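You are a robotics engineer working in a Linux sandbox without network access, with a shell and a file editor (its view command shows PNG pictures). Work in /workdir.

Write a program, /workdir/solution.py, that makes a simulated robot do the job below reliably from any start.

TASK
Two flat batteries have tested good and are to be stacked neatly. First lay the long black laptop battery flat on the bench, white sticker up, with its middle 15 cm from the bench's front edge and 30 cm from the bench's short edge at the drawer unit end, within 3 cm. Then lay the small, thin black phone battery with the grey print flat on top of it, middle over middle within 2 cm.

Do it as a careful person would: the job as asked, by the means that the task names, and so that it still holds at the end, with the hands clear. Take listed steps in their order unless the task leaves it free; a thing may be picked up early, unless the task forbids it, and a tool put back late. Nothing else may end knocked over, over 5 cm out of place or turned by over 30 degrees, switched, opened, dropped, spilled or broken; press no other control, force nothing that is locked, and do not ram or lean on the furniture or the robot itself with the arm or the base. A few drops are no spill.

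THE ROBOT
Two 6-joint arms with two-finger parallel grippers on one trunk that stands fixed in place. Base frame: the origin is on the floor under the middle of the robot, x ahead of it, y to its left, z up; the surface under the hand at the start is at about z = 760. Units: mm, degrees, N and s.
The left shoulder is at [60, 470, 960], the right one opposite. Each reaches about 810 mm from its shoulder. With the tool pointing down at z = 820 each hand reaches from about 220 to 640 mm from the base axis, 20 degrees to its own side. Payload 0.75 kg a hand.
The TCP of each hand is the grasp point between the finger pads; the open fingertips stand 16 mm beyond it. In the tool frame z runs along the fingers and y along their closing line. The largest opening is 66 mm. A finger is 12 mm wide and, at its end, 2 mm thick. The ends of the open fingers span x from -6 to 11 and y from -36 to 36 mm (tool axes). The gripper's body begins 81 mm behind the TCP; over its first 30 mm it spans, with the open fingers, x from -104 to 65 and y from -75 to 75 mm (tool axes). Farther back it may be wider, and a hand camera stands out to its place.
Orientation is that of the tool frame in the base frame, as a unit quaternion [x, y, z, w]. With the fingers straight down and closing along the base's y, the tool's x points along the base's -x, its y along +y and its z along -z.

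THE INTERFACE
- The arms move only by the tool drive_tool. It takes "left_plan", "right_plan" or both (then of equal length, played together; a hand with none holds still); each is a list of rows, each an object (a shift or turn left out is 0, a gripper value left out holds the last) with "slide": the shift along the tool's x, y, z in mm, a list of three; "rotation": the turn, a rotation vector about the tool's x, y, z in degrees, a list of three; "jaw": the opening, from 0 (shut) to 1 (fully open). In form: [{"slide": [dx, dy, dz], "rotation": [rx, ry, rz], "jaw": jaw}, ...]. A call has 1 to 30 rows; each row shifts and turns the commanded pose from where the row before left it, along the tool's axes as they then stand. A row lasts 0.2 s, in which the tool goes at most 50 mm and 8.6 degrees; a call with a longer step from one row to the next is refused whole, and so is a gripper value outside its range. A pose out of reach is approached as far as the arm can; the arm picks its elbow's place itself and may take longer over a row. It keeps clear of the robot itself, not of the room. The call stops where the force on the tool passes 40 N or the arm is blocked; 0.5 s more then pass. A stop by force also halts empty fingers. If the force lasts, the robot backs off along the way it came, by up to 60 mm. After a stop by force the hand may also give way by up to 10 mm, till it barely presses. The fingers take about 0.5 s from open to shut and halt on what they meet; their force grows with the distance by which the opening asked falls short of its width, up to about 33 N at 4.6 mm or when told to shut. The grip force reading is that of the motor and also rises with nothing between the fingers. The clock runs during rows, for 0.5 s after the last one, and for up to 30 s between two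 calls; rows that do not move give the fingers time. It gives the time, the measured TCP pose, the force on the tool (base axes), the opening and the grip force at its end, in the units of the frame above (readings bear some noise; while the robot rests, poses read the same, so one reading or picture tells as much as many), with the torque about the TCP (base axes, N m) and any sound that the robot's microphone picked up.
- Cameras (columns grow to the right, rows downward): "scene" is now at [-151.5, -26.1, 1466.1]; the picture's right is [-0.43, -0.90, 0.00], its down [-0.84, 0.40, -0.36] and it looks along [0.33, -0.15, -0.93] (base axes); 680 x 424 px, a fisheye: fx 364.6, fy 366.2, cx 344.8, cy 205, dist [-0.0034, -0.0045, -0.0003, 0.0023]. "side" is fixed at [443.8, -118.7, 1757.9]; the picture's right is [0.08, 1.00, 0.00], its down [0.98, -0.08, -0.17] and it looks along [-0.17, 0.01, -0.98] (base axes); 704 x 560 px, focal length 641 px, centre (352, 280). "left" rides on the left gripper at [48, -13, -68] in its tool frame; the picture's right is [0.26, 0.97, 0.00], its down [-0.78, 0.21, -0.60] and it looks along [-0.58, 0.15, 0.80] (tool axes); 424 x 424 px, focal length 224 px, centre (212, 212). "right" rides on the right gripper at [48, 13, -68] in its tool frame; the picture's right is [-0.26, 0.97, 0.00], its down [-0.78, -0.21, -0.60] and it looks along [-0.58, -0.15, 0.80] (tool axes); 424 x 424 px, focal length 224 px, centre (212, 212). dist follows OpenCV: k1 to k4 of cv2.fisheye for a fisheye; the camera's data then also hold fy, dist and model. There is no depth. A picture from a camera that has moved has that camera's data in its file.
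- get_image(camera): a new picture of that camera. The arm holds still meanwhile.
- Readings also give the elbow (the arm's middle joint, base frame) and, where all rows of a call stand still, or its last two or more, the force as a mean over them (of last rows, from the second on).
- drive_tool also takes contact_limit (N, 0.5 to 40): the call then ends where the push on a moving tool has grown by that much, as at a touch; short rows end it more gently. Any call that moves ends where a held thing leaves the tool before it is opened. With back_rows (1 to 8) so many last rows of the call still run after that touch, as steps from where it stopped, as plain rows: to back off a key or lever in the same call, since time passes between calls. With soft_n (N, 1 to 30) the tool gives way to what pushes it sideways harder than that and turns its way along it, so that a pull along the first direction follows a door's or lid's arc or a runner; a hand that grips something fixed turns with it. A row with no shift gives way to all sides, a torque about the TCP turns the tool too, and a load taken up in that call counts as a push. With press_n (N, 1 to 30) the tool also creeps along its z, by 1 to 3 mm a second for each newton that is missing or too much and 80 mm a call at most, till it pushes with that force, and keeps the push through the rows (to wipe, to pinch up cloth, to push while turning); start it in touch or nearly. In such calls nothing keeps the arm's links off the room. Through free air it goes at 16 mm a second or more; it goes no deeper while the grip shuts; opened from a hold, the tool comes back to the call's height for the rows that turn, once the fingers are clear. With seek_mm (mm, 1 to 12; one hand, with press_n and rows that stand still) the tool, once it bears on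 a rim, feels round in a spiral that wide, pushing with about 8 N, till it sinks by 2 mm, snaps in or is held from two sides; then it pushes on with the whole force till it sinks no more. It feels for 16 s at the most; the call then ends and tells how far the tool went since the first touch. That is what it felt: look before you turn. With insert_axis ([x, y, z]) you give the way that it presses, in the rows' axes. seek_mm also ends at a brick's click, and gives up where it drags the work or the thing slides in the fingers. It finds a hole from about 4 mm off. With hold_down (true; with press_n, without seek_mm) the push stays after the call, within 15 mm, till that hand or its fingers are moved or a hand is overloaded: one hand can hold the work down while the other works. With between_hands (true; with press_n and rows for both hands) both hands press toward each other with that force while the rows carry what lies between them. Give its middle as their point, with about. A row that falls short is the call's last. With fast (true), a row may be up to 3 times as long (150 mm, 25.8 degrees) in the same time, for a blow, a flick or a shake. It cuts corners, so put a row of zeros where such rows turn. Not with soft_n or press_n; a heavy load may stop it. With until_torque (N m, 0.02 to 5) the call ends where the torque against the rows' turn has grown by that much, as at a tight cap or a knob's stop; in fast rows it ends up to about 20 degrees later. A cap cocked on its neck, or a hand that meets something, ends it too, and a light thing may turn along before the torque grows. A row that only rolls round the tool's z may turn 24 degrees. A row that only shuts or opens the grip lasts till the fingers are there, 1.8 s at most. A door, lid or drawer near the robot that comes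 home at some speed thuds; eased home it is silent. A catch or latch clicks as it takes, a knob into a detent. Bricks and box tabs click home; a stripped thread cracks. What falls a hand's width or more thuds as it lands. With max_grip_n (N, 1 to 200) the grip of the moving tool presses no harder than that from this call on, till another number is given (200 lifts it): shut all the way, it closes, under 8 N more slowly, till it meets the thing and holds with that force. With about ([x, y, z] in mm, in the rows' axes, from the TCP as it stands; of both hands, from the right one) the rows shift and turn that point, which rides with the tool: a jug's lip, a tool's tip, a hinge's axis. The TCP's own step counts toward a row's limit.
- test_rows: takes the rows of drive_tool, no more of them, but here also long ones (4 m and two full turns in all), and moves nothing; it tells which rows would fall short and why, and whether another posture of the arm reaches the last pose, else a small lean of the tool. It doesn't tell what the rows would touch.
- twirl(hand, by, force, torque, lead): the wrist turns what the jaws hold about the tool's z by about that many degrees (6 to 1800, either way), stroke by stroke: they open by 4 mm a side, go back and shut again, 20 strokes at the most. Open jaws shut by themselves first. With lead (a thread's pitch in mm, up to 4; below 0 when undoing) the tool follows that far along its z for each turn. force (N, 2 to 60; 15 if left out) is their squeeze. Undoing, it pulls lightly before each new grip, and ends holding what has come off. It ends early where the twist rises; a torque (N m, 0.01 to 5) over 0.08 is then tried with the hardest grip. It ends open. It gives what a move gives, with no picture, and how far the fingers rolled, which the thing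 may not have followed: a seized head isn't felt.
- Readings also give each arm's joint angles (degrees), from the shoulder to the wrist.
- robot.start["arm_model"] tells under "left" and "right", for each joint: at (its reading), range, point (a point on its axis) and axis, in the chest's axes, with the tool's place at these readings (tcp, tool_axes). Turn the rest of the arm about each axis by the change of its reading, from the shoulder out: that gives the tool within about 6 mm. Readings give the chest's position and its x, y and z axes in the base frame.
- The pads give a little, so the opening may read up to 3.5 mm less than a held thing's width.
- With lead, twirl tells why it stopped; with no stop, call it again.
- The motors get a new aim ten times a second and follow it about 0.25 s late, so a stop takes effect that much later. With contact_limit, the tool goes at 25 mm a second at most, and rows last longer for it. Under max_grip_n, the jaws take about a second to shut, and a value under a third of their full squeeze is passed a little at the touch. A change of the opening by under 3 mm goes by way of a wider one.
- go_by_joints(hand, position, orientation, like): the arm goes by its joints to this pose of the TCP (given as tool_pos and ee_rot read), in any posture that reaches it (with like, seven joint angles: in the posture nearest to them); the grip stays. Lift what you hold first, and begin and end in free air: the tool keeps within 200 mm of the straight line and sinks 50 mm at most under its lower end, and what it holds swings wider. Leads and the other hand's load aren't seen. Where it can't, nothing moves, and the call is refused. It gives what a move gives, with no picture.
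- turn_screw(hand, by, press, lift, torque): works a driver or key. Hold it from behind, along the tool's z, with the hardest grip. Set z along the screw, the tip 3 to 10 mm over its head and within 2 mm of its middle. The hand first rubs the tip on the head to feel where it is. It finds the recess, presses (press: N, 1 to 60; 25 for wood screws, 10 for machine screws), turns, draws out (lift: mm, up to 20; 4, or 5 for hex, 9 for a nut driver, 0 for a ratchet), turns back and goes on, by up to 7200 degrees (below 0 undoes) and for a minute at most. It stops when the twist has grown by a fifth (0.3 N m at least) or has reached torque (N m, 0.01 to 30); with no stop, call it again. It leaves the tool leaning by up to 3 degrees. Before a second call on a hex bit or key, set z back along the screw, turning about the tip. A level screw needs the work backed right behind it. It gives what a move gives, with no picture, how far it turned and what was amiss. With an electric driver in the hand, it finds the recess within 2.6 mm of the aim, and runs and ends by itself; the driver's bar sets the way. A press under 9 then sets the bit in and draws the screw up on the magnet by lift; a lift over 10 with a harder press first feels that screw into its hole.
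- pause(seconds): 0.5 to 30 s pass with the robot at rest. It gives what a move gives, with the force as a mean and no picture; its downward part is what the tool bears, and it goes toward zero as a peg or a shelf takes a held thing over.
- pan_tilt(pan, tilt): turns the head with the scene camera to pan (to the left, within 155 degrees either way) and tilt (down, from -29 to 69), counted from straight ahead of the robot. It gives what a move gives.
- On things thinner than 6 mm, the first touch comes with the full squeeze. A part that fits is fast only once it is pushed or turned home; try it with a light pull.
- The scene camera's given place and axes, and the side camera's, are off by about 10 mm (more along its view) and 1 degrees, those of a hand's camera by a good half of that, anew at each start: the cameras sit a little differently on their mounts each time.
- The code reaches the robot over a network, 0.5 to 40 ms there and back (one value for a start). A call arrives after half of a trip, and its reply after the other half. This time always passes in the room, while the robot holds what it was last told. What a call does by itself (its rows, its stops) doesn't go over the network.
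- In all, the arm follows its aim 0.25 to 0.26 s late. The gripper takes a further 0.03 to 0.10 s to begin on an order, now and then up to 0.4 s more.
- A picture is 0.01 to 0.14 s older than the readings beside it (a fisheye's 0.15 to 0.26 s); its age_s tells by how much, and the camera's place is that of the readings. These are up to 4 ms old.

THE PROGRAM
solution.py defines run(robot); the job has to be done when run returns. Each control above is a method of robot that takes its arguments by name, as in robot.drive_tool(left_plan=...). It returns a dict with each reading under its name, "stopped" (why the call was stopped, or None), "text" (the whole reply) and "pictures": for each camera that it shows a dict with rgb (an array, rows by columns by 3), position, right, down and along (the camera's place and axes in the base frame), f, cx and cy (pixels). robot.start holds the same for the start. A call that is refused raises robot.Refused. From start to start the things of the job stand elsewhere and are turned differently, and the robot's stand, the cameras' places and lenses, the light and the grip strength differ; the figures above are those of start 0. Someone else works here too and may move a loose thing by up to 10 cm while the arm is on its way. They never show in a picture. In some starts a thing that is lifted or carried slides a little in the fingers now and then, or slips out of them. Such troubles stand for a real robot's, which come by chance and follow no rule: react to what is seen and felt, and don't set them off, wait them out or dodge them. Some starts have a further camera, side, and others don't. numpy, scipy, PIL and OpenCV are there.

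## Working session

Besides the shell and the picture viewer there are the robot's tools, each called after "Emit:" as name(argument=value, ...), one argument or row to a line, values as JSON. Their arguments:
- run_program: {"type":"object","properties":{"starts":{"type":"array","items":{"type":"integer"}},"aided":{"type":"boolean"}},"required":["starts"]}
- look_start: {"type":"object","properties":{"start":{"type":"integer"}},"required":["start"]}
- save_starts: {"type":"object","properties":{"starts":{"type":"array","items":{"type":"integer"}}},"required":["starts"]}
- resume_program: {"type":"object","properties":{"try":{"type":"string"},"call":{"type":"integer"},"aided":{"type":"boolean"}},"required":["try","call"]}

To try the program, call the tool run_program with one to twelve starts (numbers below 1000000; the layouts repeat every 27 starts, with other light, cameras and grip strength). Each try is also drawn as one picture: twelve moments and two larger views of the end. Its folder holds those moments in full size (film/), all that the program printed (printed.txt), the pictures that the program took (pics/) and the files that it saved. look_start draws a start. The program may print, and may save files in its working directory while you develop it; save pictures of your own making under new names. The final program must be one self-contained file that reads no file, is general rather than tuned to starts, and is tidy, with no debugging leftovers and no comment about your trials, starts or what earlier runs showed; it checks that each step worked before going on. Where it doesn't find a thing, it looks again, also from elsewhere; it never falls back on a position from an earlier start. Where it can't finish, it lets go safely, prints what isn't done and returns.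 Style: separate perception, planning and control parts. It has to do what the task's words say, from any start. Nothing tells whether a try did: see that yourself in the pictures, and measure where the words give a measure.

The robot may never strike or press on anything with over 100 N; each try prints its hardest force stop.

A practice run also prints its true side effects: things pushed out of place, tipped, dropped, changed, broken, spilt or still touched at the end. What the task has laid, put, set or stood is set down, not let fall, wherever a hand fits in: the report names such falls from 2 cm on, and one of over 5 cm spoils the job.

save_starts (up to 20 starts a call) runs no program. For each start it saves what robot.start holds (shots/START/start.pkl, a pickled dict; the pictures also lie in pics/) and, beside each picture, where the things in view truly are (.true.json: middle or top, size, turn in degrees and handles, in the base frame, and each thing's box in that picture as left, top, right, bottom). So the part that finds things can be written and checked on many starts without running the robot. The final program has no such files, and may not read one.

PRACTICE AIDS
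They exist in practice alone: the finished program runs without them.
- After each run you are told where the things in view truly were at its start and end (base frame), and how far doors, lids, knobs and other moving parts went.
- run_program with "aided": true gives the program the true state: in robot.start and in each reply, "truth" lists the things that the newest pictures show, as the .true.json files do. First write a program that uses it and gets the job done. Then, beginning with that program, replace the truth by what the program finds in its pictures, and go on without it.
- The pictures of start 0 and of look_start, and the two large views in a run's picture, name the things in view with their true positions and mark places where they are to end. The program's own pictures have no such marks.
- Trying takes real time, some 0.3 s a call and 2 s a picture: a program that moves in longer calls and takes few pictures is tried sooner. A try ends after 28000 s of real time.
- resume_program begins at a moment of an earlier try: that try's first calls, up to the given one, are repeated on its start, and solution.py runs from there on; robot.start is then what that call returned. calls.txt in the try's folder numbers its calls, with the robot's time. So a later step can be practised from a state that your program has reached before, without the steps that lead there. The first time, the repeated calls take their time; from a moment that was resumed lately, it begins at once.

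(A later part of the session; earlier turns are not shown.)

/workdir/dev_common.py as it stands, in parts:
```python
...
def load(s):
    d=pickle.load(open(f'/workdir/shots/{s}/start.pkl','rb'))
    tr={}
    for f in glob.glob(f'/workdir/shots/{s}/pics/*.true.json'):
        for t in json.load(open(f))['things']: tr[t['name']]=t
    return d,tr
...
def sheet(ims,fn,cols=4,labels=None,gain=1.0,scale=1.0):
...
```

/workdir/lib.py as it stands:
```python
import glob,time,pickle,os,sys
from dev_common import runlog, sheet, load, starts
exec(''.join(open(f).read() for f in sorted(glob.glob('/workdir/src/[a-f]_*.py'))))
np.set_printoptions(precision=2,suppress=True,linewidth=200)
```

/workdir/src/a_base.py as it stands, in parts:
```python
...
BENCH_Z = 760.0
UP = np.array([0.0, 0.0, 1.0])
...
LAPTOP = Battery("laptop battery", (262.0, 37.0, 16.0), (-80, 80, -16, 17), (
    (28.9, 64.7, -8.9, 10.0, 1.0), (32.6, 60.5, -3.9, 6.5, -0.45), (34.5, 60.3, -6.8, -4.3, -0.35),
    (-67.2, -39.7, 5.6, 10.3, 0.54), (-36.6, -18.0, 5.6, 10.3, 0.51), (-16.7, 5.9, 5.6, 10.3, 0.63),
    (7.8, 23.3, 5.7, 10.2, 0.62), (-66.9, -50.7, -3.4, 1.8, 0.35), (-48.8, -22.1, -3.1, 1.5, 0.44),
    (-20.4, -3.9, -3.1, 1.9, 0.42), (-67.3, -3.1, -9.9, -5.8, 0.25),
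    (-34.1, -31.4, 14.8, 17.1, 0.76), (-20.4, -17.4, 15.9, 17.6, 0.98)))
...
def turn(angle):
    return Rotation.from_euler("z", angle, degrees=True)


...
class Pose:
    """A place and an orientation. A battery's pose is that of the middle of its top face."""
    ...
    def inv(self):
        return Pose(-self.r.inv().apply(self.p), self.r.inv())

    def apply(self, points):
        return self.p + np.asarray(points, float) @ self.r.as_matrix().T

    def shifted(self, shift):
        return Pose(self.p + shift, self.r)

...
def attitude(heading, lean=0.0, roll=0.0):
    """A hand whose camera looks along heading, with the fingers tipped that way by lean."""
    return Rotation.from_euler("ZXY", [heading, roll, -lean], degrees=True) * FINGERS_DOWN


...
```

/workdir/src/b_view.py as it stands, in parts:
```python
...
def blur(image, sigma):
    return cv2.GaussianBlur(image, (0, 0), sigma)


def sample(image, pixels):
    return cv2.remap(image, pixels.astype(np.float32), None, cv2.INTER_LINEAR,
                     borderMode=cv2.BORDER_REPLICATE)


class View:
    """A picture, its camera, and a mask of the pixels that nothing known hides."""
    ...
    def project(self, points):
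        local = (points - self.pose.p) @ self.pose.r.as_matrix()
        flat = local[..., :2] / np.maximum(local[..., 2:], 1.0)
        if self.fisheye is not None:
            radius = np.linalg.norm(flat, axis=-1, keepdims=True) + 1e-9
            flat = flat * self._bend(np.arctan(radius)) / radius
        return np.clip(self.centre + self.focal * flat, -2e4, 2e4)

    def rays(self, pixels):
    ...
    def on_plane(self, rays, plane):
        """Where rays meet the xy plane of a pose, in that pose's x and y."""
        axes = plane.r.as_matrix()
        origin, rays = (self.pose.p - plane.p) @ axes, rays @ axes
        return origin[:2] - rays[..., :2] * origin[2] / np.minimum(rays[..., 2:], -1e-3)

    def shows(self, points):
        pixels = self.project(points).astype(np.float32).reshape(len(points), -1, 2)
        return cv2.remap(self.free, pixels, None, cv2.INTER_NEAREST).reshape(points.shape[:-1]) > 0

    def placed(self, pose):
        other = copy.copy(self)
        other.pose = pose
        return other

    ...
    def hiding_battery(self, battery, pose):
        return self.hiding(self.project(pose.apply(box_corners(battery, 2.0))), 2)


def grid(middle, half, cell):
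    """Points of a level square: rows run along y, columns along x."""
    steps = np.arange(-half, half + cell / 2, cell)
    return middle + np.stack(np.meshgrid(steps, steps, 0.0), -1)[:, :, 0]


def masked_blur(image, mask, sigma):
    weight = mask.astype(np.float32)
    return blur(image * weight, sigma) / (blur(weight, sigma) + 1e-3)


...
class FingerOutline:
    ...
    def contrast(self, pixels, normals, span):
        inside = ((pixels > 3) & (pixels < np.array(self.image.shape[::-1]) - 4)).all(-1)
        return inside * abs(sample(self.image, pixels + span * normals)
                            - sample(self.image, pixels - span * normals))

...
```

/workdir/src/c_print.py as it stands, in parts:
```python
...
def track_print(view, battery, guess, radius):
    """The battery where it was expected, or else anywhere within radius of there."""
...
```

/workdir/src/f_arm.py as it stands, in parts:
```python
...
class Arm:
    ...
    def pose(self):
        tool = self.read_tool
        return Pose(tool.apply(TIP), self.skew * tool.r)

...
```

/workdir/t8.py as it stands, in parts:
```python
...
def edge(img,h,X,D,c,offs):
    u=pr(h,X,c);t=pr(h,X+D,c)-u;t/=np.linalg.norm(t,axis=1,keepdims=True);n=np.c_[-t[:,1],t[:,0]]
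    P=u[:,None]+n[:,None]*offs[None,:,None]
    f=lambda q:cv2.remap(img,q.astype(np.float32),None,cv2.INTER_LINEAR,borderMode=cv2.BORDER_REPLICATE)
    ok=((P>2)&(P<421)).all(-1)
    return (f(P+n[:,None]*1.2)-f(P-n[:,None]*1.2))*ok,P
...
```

```bash
cd /workdir; cat > src/d_bench.py <<'E'
# ---- The bench, from several views of its top ----

CELL = 2.5  # of the top views in which the bench is studied


def level_plane(z):
    return Pose(z * UP, Rotation.identity())


def texture(view, points):
    """The fine mottling that a view shows at points of the bench top, at even contrast."""
    shown = view.shows(points)
    image = np.log(sample(view.grey, view.project(points)) + 12)
    detail = (masked_blur(image, shown, 0.9) - masked_blur(image, shown, 5)) * shown
    return detail / (np.sqrt(blur(detail ** 2, 5)) + 0.01), shown


def peak(scores):
    """The highest score and its (x, y) between the pixels; None if it lies on the border."""
    _, best, _, (x, y) = cv2.minMaxLoc(scores)
    if not (0 < x < scores.shape[1] - 1 and 0 < y < scores.shape[0] - 1):
        return None
    a, b, c = np.array([scores[y, x - 1:x + 2], scores[y - 1:y + 2, x]]).T
    return best, np.array([x, y]) + (a - c) / (2 * (a - 2 * b + c) - 1e-9)


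def tie_points(views, middle, search, patch=11):
    """For each pair of views, the pixels at which both show the same spots of the bench top."""
    points = grid(middle, 420, CELL)
    textures = [texture(view, points) for view in views]
    ties, reach = [], patch + search
    for i, j in itertools.combinations(range(len(views)), 2):
        (first, shown), (second, shown_too) = textures[i], textures[j]
        shared = cv2.erode((shown & shown_too).astype(np.uint8), np.ones((2 * patch + 1,) * 2))
        pairs = []
        for y, x in itertools.product(range(reach, len(points) - reach, 12), repeat=2):
            found = shared[y, x] and peak(cv2.matchTemplate(
                second[y - reach:y + reach + 1, x - reach:x + reach + 1],
                first[y - patch:y + patch + 1, x - patch:x + patch + 1], cv2.TM_CCOEFF_NORMED))
            if found and found[0] > 0.5:
                pairs.append((points[y, x], points[y, x] + np.r_[CELL * (found[1] - search), 0]))
        if pairs:
            here, there = np.swapaxes(pairs, 0, 1)
            ties.append((i, j, views[i].project(here), views[j].project(there)))
    return ties


def align_views(views, tips, rulers, middle):
    """Correct the views' poses until they agree on the bench top; None if they do not.

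    tips are the fingertips' places, which are read more truly than the hand's attitude.
    rulers maps a view's index to two pixels that show the ends of the laptop battery's window.
    """
    bench, battery_top = level_plane(BENCH_Z), level_plane(BENCH_Z + LAPTOP.size[2])

    def corrected(x):
        turns = Rotation.from_rotvec(x[:, 3:], degrees=True)
        return [view.placed(Pose(tip + x[i, :3], turns[i]) * view.pose.shifted(-tip))
                for i, (view, tip) in enumerate(zip(views, tips))]

    def spot(view, pixels, plane):
        return view.on_plane(view.rays(pixels), plane)

    def gaps(x):
        trial = corrected(x)
        return np.concatenate([spot(trial[i], a, bench) - spot(trial[j], b, bench) for i, j, a, b in ties])

    def misfit(x, softness):
        x = x.reshape(-1, 6)
        trial, gap = corrected(x), gaps(x) / softness
        size = np.linalg.norm(gap, axis=1, keepdims=True) + 1e-9
        lengths = [np.linalg.norm(np.subtract(*spot(trial[i], ends, battery_top))) for i, ends in rulers.items()]
        return np.r_[(gap * np.sqrt(np.log1p(size ** 2)) / size).ravel(),
                     np.array(lengths) - (LAPTOP.window[1] - LAPTOP.window[0]),
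                     (x / [6, 6, 6, 8, 8, 8]).ravel(), (x - x.mean(0))[:, 3:].ravel() / 2]

    errors = np.zeros((len(views), 6))
    for search, softness in ((14, 8.0), (6, 2.0), (3, 0.8)):
        ties = tie_points(corrected(errors), middle, search)
        if not ties:
            return None
        errors = least_squares(lambda x: misfit(x - 1, softness), errors.ravel() + 1,
                               ftol=1e-4, max_nfev=25).x.reshape(-1, 6) - 1
    agreeing = np.linalg.norm(gaps(errors), axis=1) < 1.5
    return corrected(errors) if agreeing.sum() > 15 * len(views) else None


def edge_evidence(tops, axis):
    """How surely all views show a step across the given picture axis at each point; NaN if unseen."""
    steps = []
    for image, shown in tops:
        inner = cv2.erode(shown.astype(np.uint8), np.ones((7, 7))) > 0
        sigmas = (0.5, 5.0) if axis == 1 else (5.0, 0.5)
        slope = np.gradient(cv2.GaussianBlur(image, (0, 0), sigmaX=sigmas[0], sigmaY=sigmas[1]), axis=axis)
        size = np.linalg.norm(slope, axis=-1)
        around = np.maximum(np.roll(size, 3, axis), np.roll(size, -3, axis))
        steps.append(np.where(inner, np.clip((size - around) / (size + 0.01), 0, 1), np.nan))
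    steps = np.sort(steps, axis=0)
    count = np.isfinite(steps).sum(0)
    return np.where(count >= 2, np.take_along_axis(steps, (count // 3)[None], 0)[0], np.nan)


def line_scores(evidence, axis, length=130):
    """The mean evidence along the stretch that starts at each point; stretches little seen lose."""
    def ahead(values):
        total = np.flip(np.cumsum(np.flip(values, axis), axis), axis)
        beyond = np.roll(total, -length, axis)
        np.moveaxis(beyond, axis, 0)[-length:] = 0
        return total - beyond
    return ahead(np.nan_to_num(evidence)) / (ahead(np.isfinite(evidence)) + length / 4)


def find_corner(views, inside):
    """The bench's corner at the right end of its front edge, given a point on the bench.

    The pose's x leads in from the front edge and its y in from the short edge.
    """
    images = [np.log(blur(view.rgb, 0.6) + 12) for view in views]
    square = grid(np.zeros(3), 450, CELL)
    allowed = (square[..., :2] < -45).all(-1)

    def best_at(yaw):
        points = Pose(inside, turn(yaw)).apply(square)
        tops = [(sample(image, view.project(points)), view.shows(points)) for view, image in zip(views, images)]
        front, short = line_scores(edge_evidence(tops, 1), 0), line_scores(edge_evidence(tops, 0), 1)
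        score = np.sqrt(np.maximum(front * short, 0)) * allowed
        index = np.unravel_index(score.argmax(), score.shape)
        return score[index], yaw, points[index]

    best = max((best_at(yaw) for yaw in np.arange(-75, 45, 1.5)), key=lambda b: b[0])
    score, yaw, point = max((best_at(best[1] + d) for d in np.arange(-1, 1.1, 0.5)), key=lambda b: b[0])
    return Pose(point, turn(yaw)), score


E
cat > t10.py <<'E'
from lib import *
def undump(d):
    v=View.__new__(View); v.__dict__.update(d); v.pose=Pose(d['pose'][0],Rotation.from_quat(d['pose'][1])); v.rgb=v.rgb.astype(np.float32); return v
ims=[];AL={}
for f in sorted(glob.glob('runs/008*/survey.pkl')):
    d=pickle.load(open(f,'rb')); V=[undump(v) for v in d['views']]; T=d['truth']; tips=[t[0] for t in d['tips']]
    B=Pose(np.array(T['laptop battery']['centre'])+[0,0,8],turn(T['laptop battery']['yaw']))
    yaw=T['bench end']['yaw']+90; C=Pose(np.array(T['bench end']['top'])+turn(yaw).apply([-200,-280,0]),turn(yaw))
    t=time.time(); S=[track_print(v,LAPTOP,B,70) for v in V]; t1=time.time()
    rulers={i:V[i].project(s.pose.apply([[-80,0,0],[80,0,0]])) for i,s in enumerate(S) if s}
    mid=np.r_[np.mean(tips,0)[:2],760]
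    A=align_views(V,tips,rulers,mid); t2=time.time()
    print(f,[s and round(s.score,2) for s in S],A is not None)
    if A is None: continue
    S=[track_print(v,LAPTOP,B,50) for v in A]; b=np.mean([s.pose.p for s in S if s],0); t3=time.time()
    c,sc=find_corner(A,np.r_[b[:2],760]); t4=time.time(); AL[f]=(d,[(v.pose.p,v.pose.r.as_quat()) for v in A],b)
    print('  bat',b-B.p,'corner',c.p-C.p,c.yaw-C.yaw,'score',sc,'uv err',c.inv().apply(b)-C.inv().apply(B.p),'goal err',c.apply([150,300,0])-C.apply([150,300,0]),np.diff([t,t1,t2,t3,t4]))
    pts=c.apply(grid(np.array([150,220,0]),400,2.))
    w=[v.shows(pts)[...,None] for v in A]; im=sum(sample(v.rgb,v.project(pts))*k for v,k in zip(A,w))/(sum(w)+1e-6)
    im=im.astype(np.uint8).copy(); cv2.drawMarker(im,(125,90),(255,0,0),0,14); ims.append(im)
sheet(ims,'viz/a.png',3,gain=1.5,scale=1.5); pickle.dump(AL,open('al.pkl','wb'))
E
python t10.py
```

```text
runs/008_start0/survey.pkl [np.float64(0.95), np.float64(0.99), np.float64(0.98), np.float64(0.91)] True
  bat [ 2.19  0.06 -0.41] corner [-30.15   6.78   0.  ] -1.0 score 0.5206717599689893 uv err [28.5  -1.5  -0.41] goal err [-24.94   4.12   0.  ] [ 2.8   0.92  0.33 15.2 ]
runs/008_start13/survey.pkl [np.float64(0.98), None, np.float64(0.99), np.float64(0.98)] True
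  bat [-1.63  0.59 -1.63] corner [ 1.15 -0.03  0.  ] 0.0 score 0.5275327009792181 uv err [-2.4  -1.54 -1.63] goal err [ 1.15 -0.03  0.  ] [ 0.89  0.95  0.84 13.62]
runs/008_start15/survey.pkl [np.float64(0.96), np.float64(0.99), np.float64(0.97), np.float64(0.97)] True
  bat [-1.02 -8.3  -1.93] corner [-4.31 -3.33  0.  ] -1.0 score 0.4823352996799266 uv err [-0.5   0.   -1.93] goal err [ 0.9 -6.   0. ] [ 0.62  1.48  0.52 14.44]
runs/008_start2/survey.pkl [np.float64(0.93), np.float64(0.93), np.float64(0.94), np.float64(0.94)] True
  bat [-4.36 -3.64 -3.4 ] corner [-8.07 -2.89  0.  ] -1.0 score 0.4237867871166636 uv err [ 0.   4.  -3.4] goal err [-2.85 -5.56  0.  ] [ 0.49  1.02  0.43 14.78]
runs/008_start3/survey.pkl [np.float64(0.94), np.float64(0.96), np.float64(0.96), np.float64(0.95)] True
  bat [-0.7  -3.86 -3.45] corner [-27.6   -5.38   0.  ] 0.5 score 0.4343419765544573 uv err [29.   -1.   -3.45] goal err [-30.22  -4.08   0.  ] [ 1.43  1.57  0.35 13.85]
runs/008_start7/survey.pkl [np.float64(0.98), np.float64(0.98), np.float64(0.98), np.float64(0.98)] True
  bat [-10.38   6.32   2.24] corner [-6.74 -3.37  0.  ] 1.500000000000007 score 0.45559751469172965 uv err [-3.11 -2.9   2.24] goal err [-9.63  4.92  0.  ] [ 5.61  1.44  0.43 14.78]
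```

View /workdir/viz/a.png

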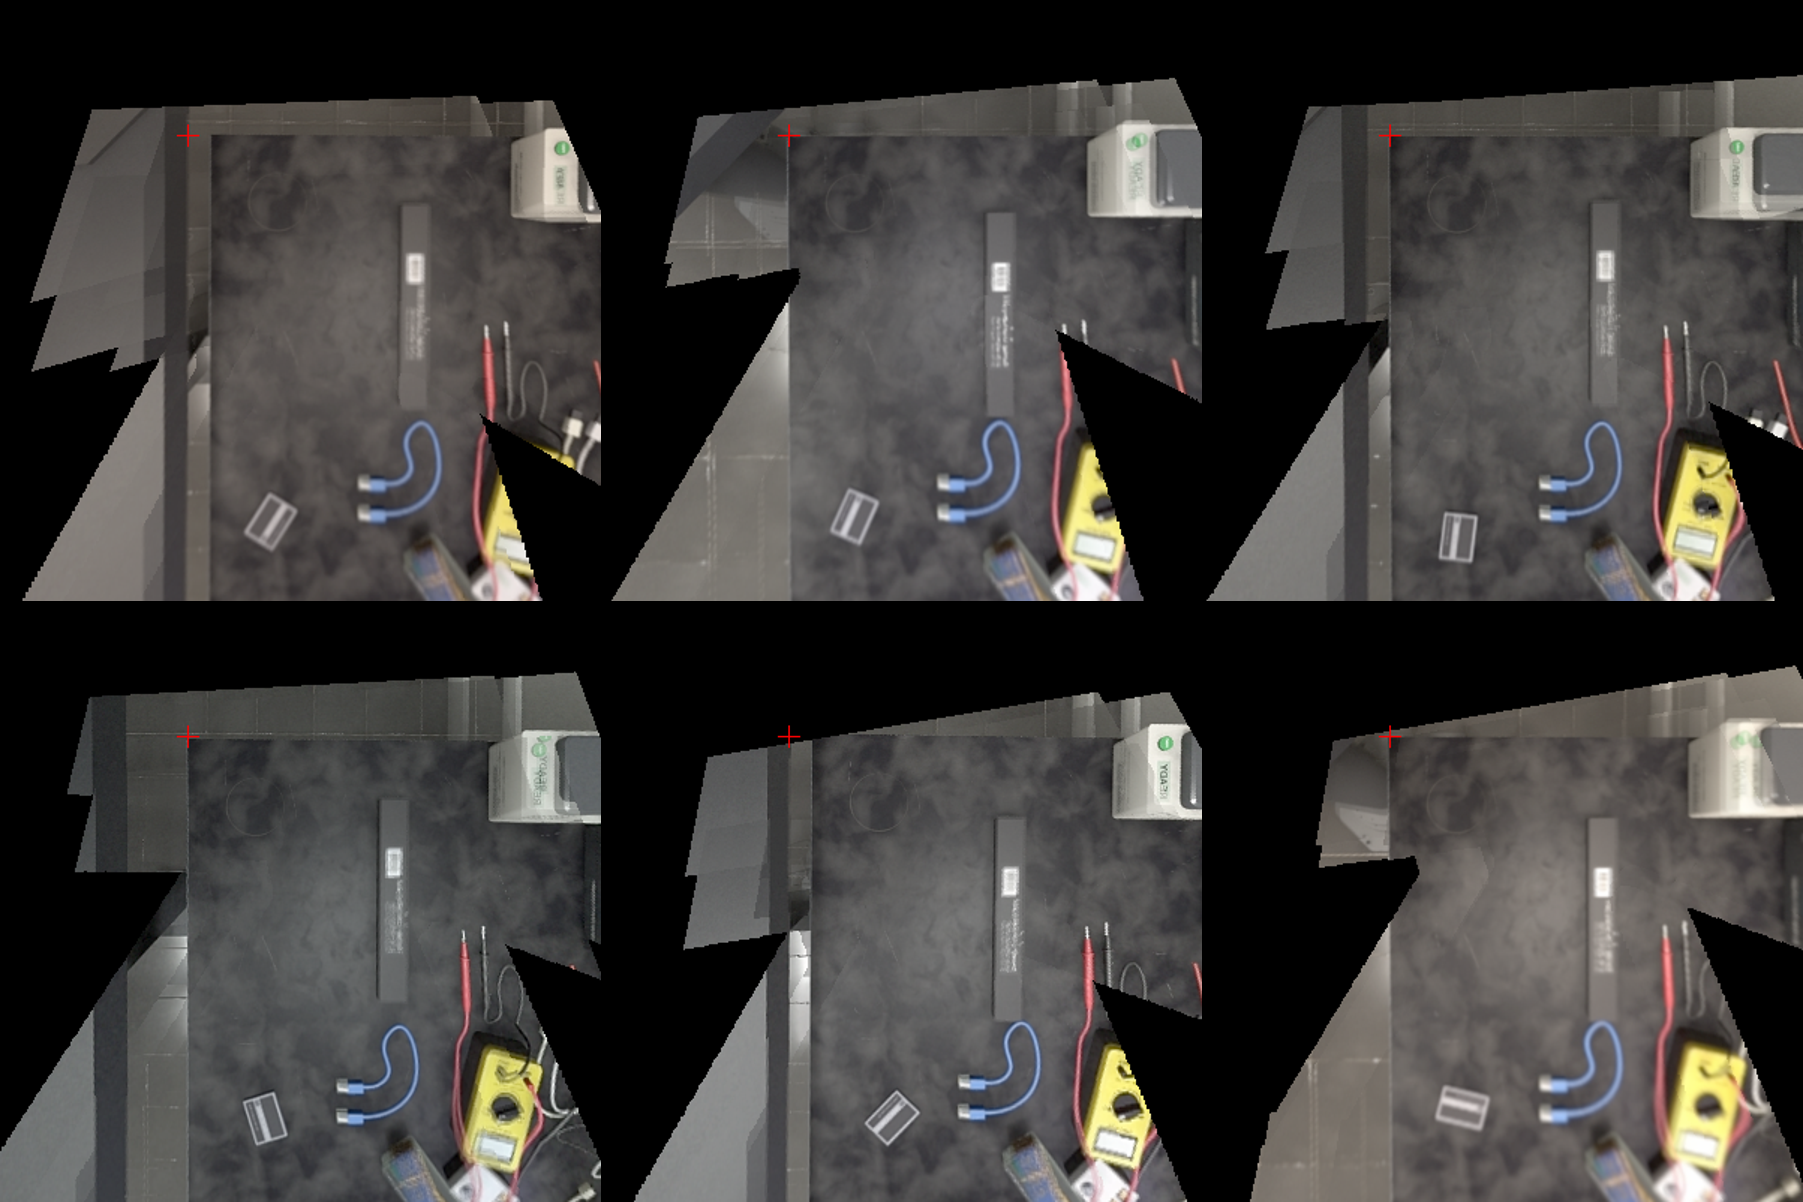

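```bash
cd /workdir; cat > t11.py <<'E'
from lib import *
exec(open('t10.py').read().split('ims=[]')[0])
AL=pickle.load(open('al.pkl','rb')); ims=[]
for f,(d,P,b) in AL.items():
    T=d['truth']; V=[undump(v).placed(Pose(p,Rotation.from_quat(q))) for v,(p,q) in zip(d['views'],P)]
    yaw0=T['bench end']['yaw']+90; inside=np.r_[b[:2],760]
    V=[v.hiding_battery(LAPTOP,Pose(b,turn(yaw0+90))) for v in V]
    images=[np.log(blur(v.rgb,.6)+12) for v in V]; square=grid(np.zeros(3),450,CELL); best=None
    for yaw in yaw0+np.arange(-2,2.1,.5):
        points=Pose(inside,turn(yaw)).apply(square)
        tops=[(sample(i,v.project(points)),v.shows(points)) for v,i in zip(V,images)]
        e1,e0=edge_evidence(tops,1),edge_evidence(tops,0)
        fr,sh=line_scores(e1,0),line_scores(e0,1); sc=np.sqrt(np.maximum(fr*sh,0))*(square[...,:2]<-45).all(-1)
        if best is None or sc.max()>best[0]: best=(sc.max(),yaw,np.unravel_index(sc.argmax(),sc.shape),fr,sh,e1,e0)
    _,yaw,(r,c),fr,sh,e1,e0=best
    pk=lambda a:[(int((i-180)*2.5),round(float(a[i]),2)) for i in range(1,175) if a[i]>=a[i-1] and a[i]>a[i+1] and a[i]>.09]
    print(f,yaw,'\n front',pk(fr[r]),'\n short',pk(sh[:,c]))
    ims.append(255*np.nan_to_num(np.dstack([e1,e0,np.isnan(e1)*.3])))
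sheet(ims,'viz/a.png',3,scale=1.6)
E
python t11.py
```

```text
runs/008_start0/survey.pkl -1.0 
 front [(-330, 0.25), (-297, 0.57), (-267, 0.47), (-255, 0.24), (-227, 0.13), (-215, 0.11), (-197, 0.1), (-190, 0.1), (-157, 0.1), (-80, 0.1)] 
 short [(-242, 0.16), (-222, 0.48), (-205, 0.12), (-185, 0.12), (-165, 0.17), (-100, 0.11), (-80, 0.12), (-32, 0.14)]
runs/008_start13/survey.pkl -45.0 
 front [(-317, 0.12), (-277, 0.61), (-265, 0.11), (-240, 0.1), (-180, 0.1), (-170, 0.12), (-92, 0.1)] 
 short [(-232, 0.46), (-220, 0.11), (-212, 0.15), (-192, 0.12), (-177, 0.1), (-40, 0.14)]
runs/008_start15/survey.pkl -1.0 
 front [(-345, 0.42), (-312, 0.54), (-282, 0.61), (-270, 0.25), (-242, 0.16), (-205, 0.1), (-172, 0.12)] 
 short [(-220, 0.38), (-207, 0.1), (-200, 0.15), (-162, 0.11), (-85, 0.11), (-75, 0.11), (-25, 0.13)]
runs/008_start2/survey.pkl -1.0 
 front [(-350, 0.15), (-270, 0.51), (-257, 0.12), (-230, 0.12), (-160, 0.11), (-82, 0.1)] 
 short [(-215, 0.35), (-210, 0.21), (-192, 0.09), (-180, 0.09), (-172, 0.12), (-155, 0.14), (-147, 0.09), (-87, 0.09), (-77, 0.09), (-67, 0.16), (-17, 0.09)]
runs/008_start3/survey.pkl 0.5 
 front [(-317, 0.24), (-290, 0.55), (-260, 0.5), (-245, 0.27), (-220, 0.15), (-207, 0.11), (-95, 0.11), (-70, 0.13)] 
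 short [(-240, 0.34), (-205, 0.15), (-182, 0.14), (-107, 0.12), (-100, 0.12), (-65, 0.1), (-50, 0.14), (-27, 0.12)]
runs/008_start7/survey.pkl -43.5 
 front [(-277, 0.48), (-170, 0.1), (-92, 0.09)] 
 short [(-237, 0.43), (-225, 0.11), (-217, 0.15), (-200, 0.1), (-180, 0.13), (-107, 0.09), (-102, 0.09), (-92, 0.1), (-45, 0.12)]
```

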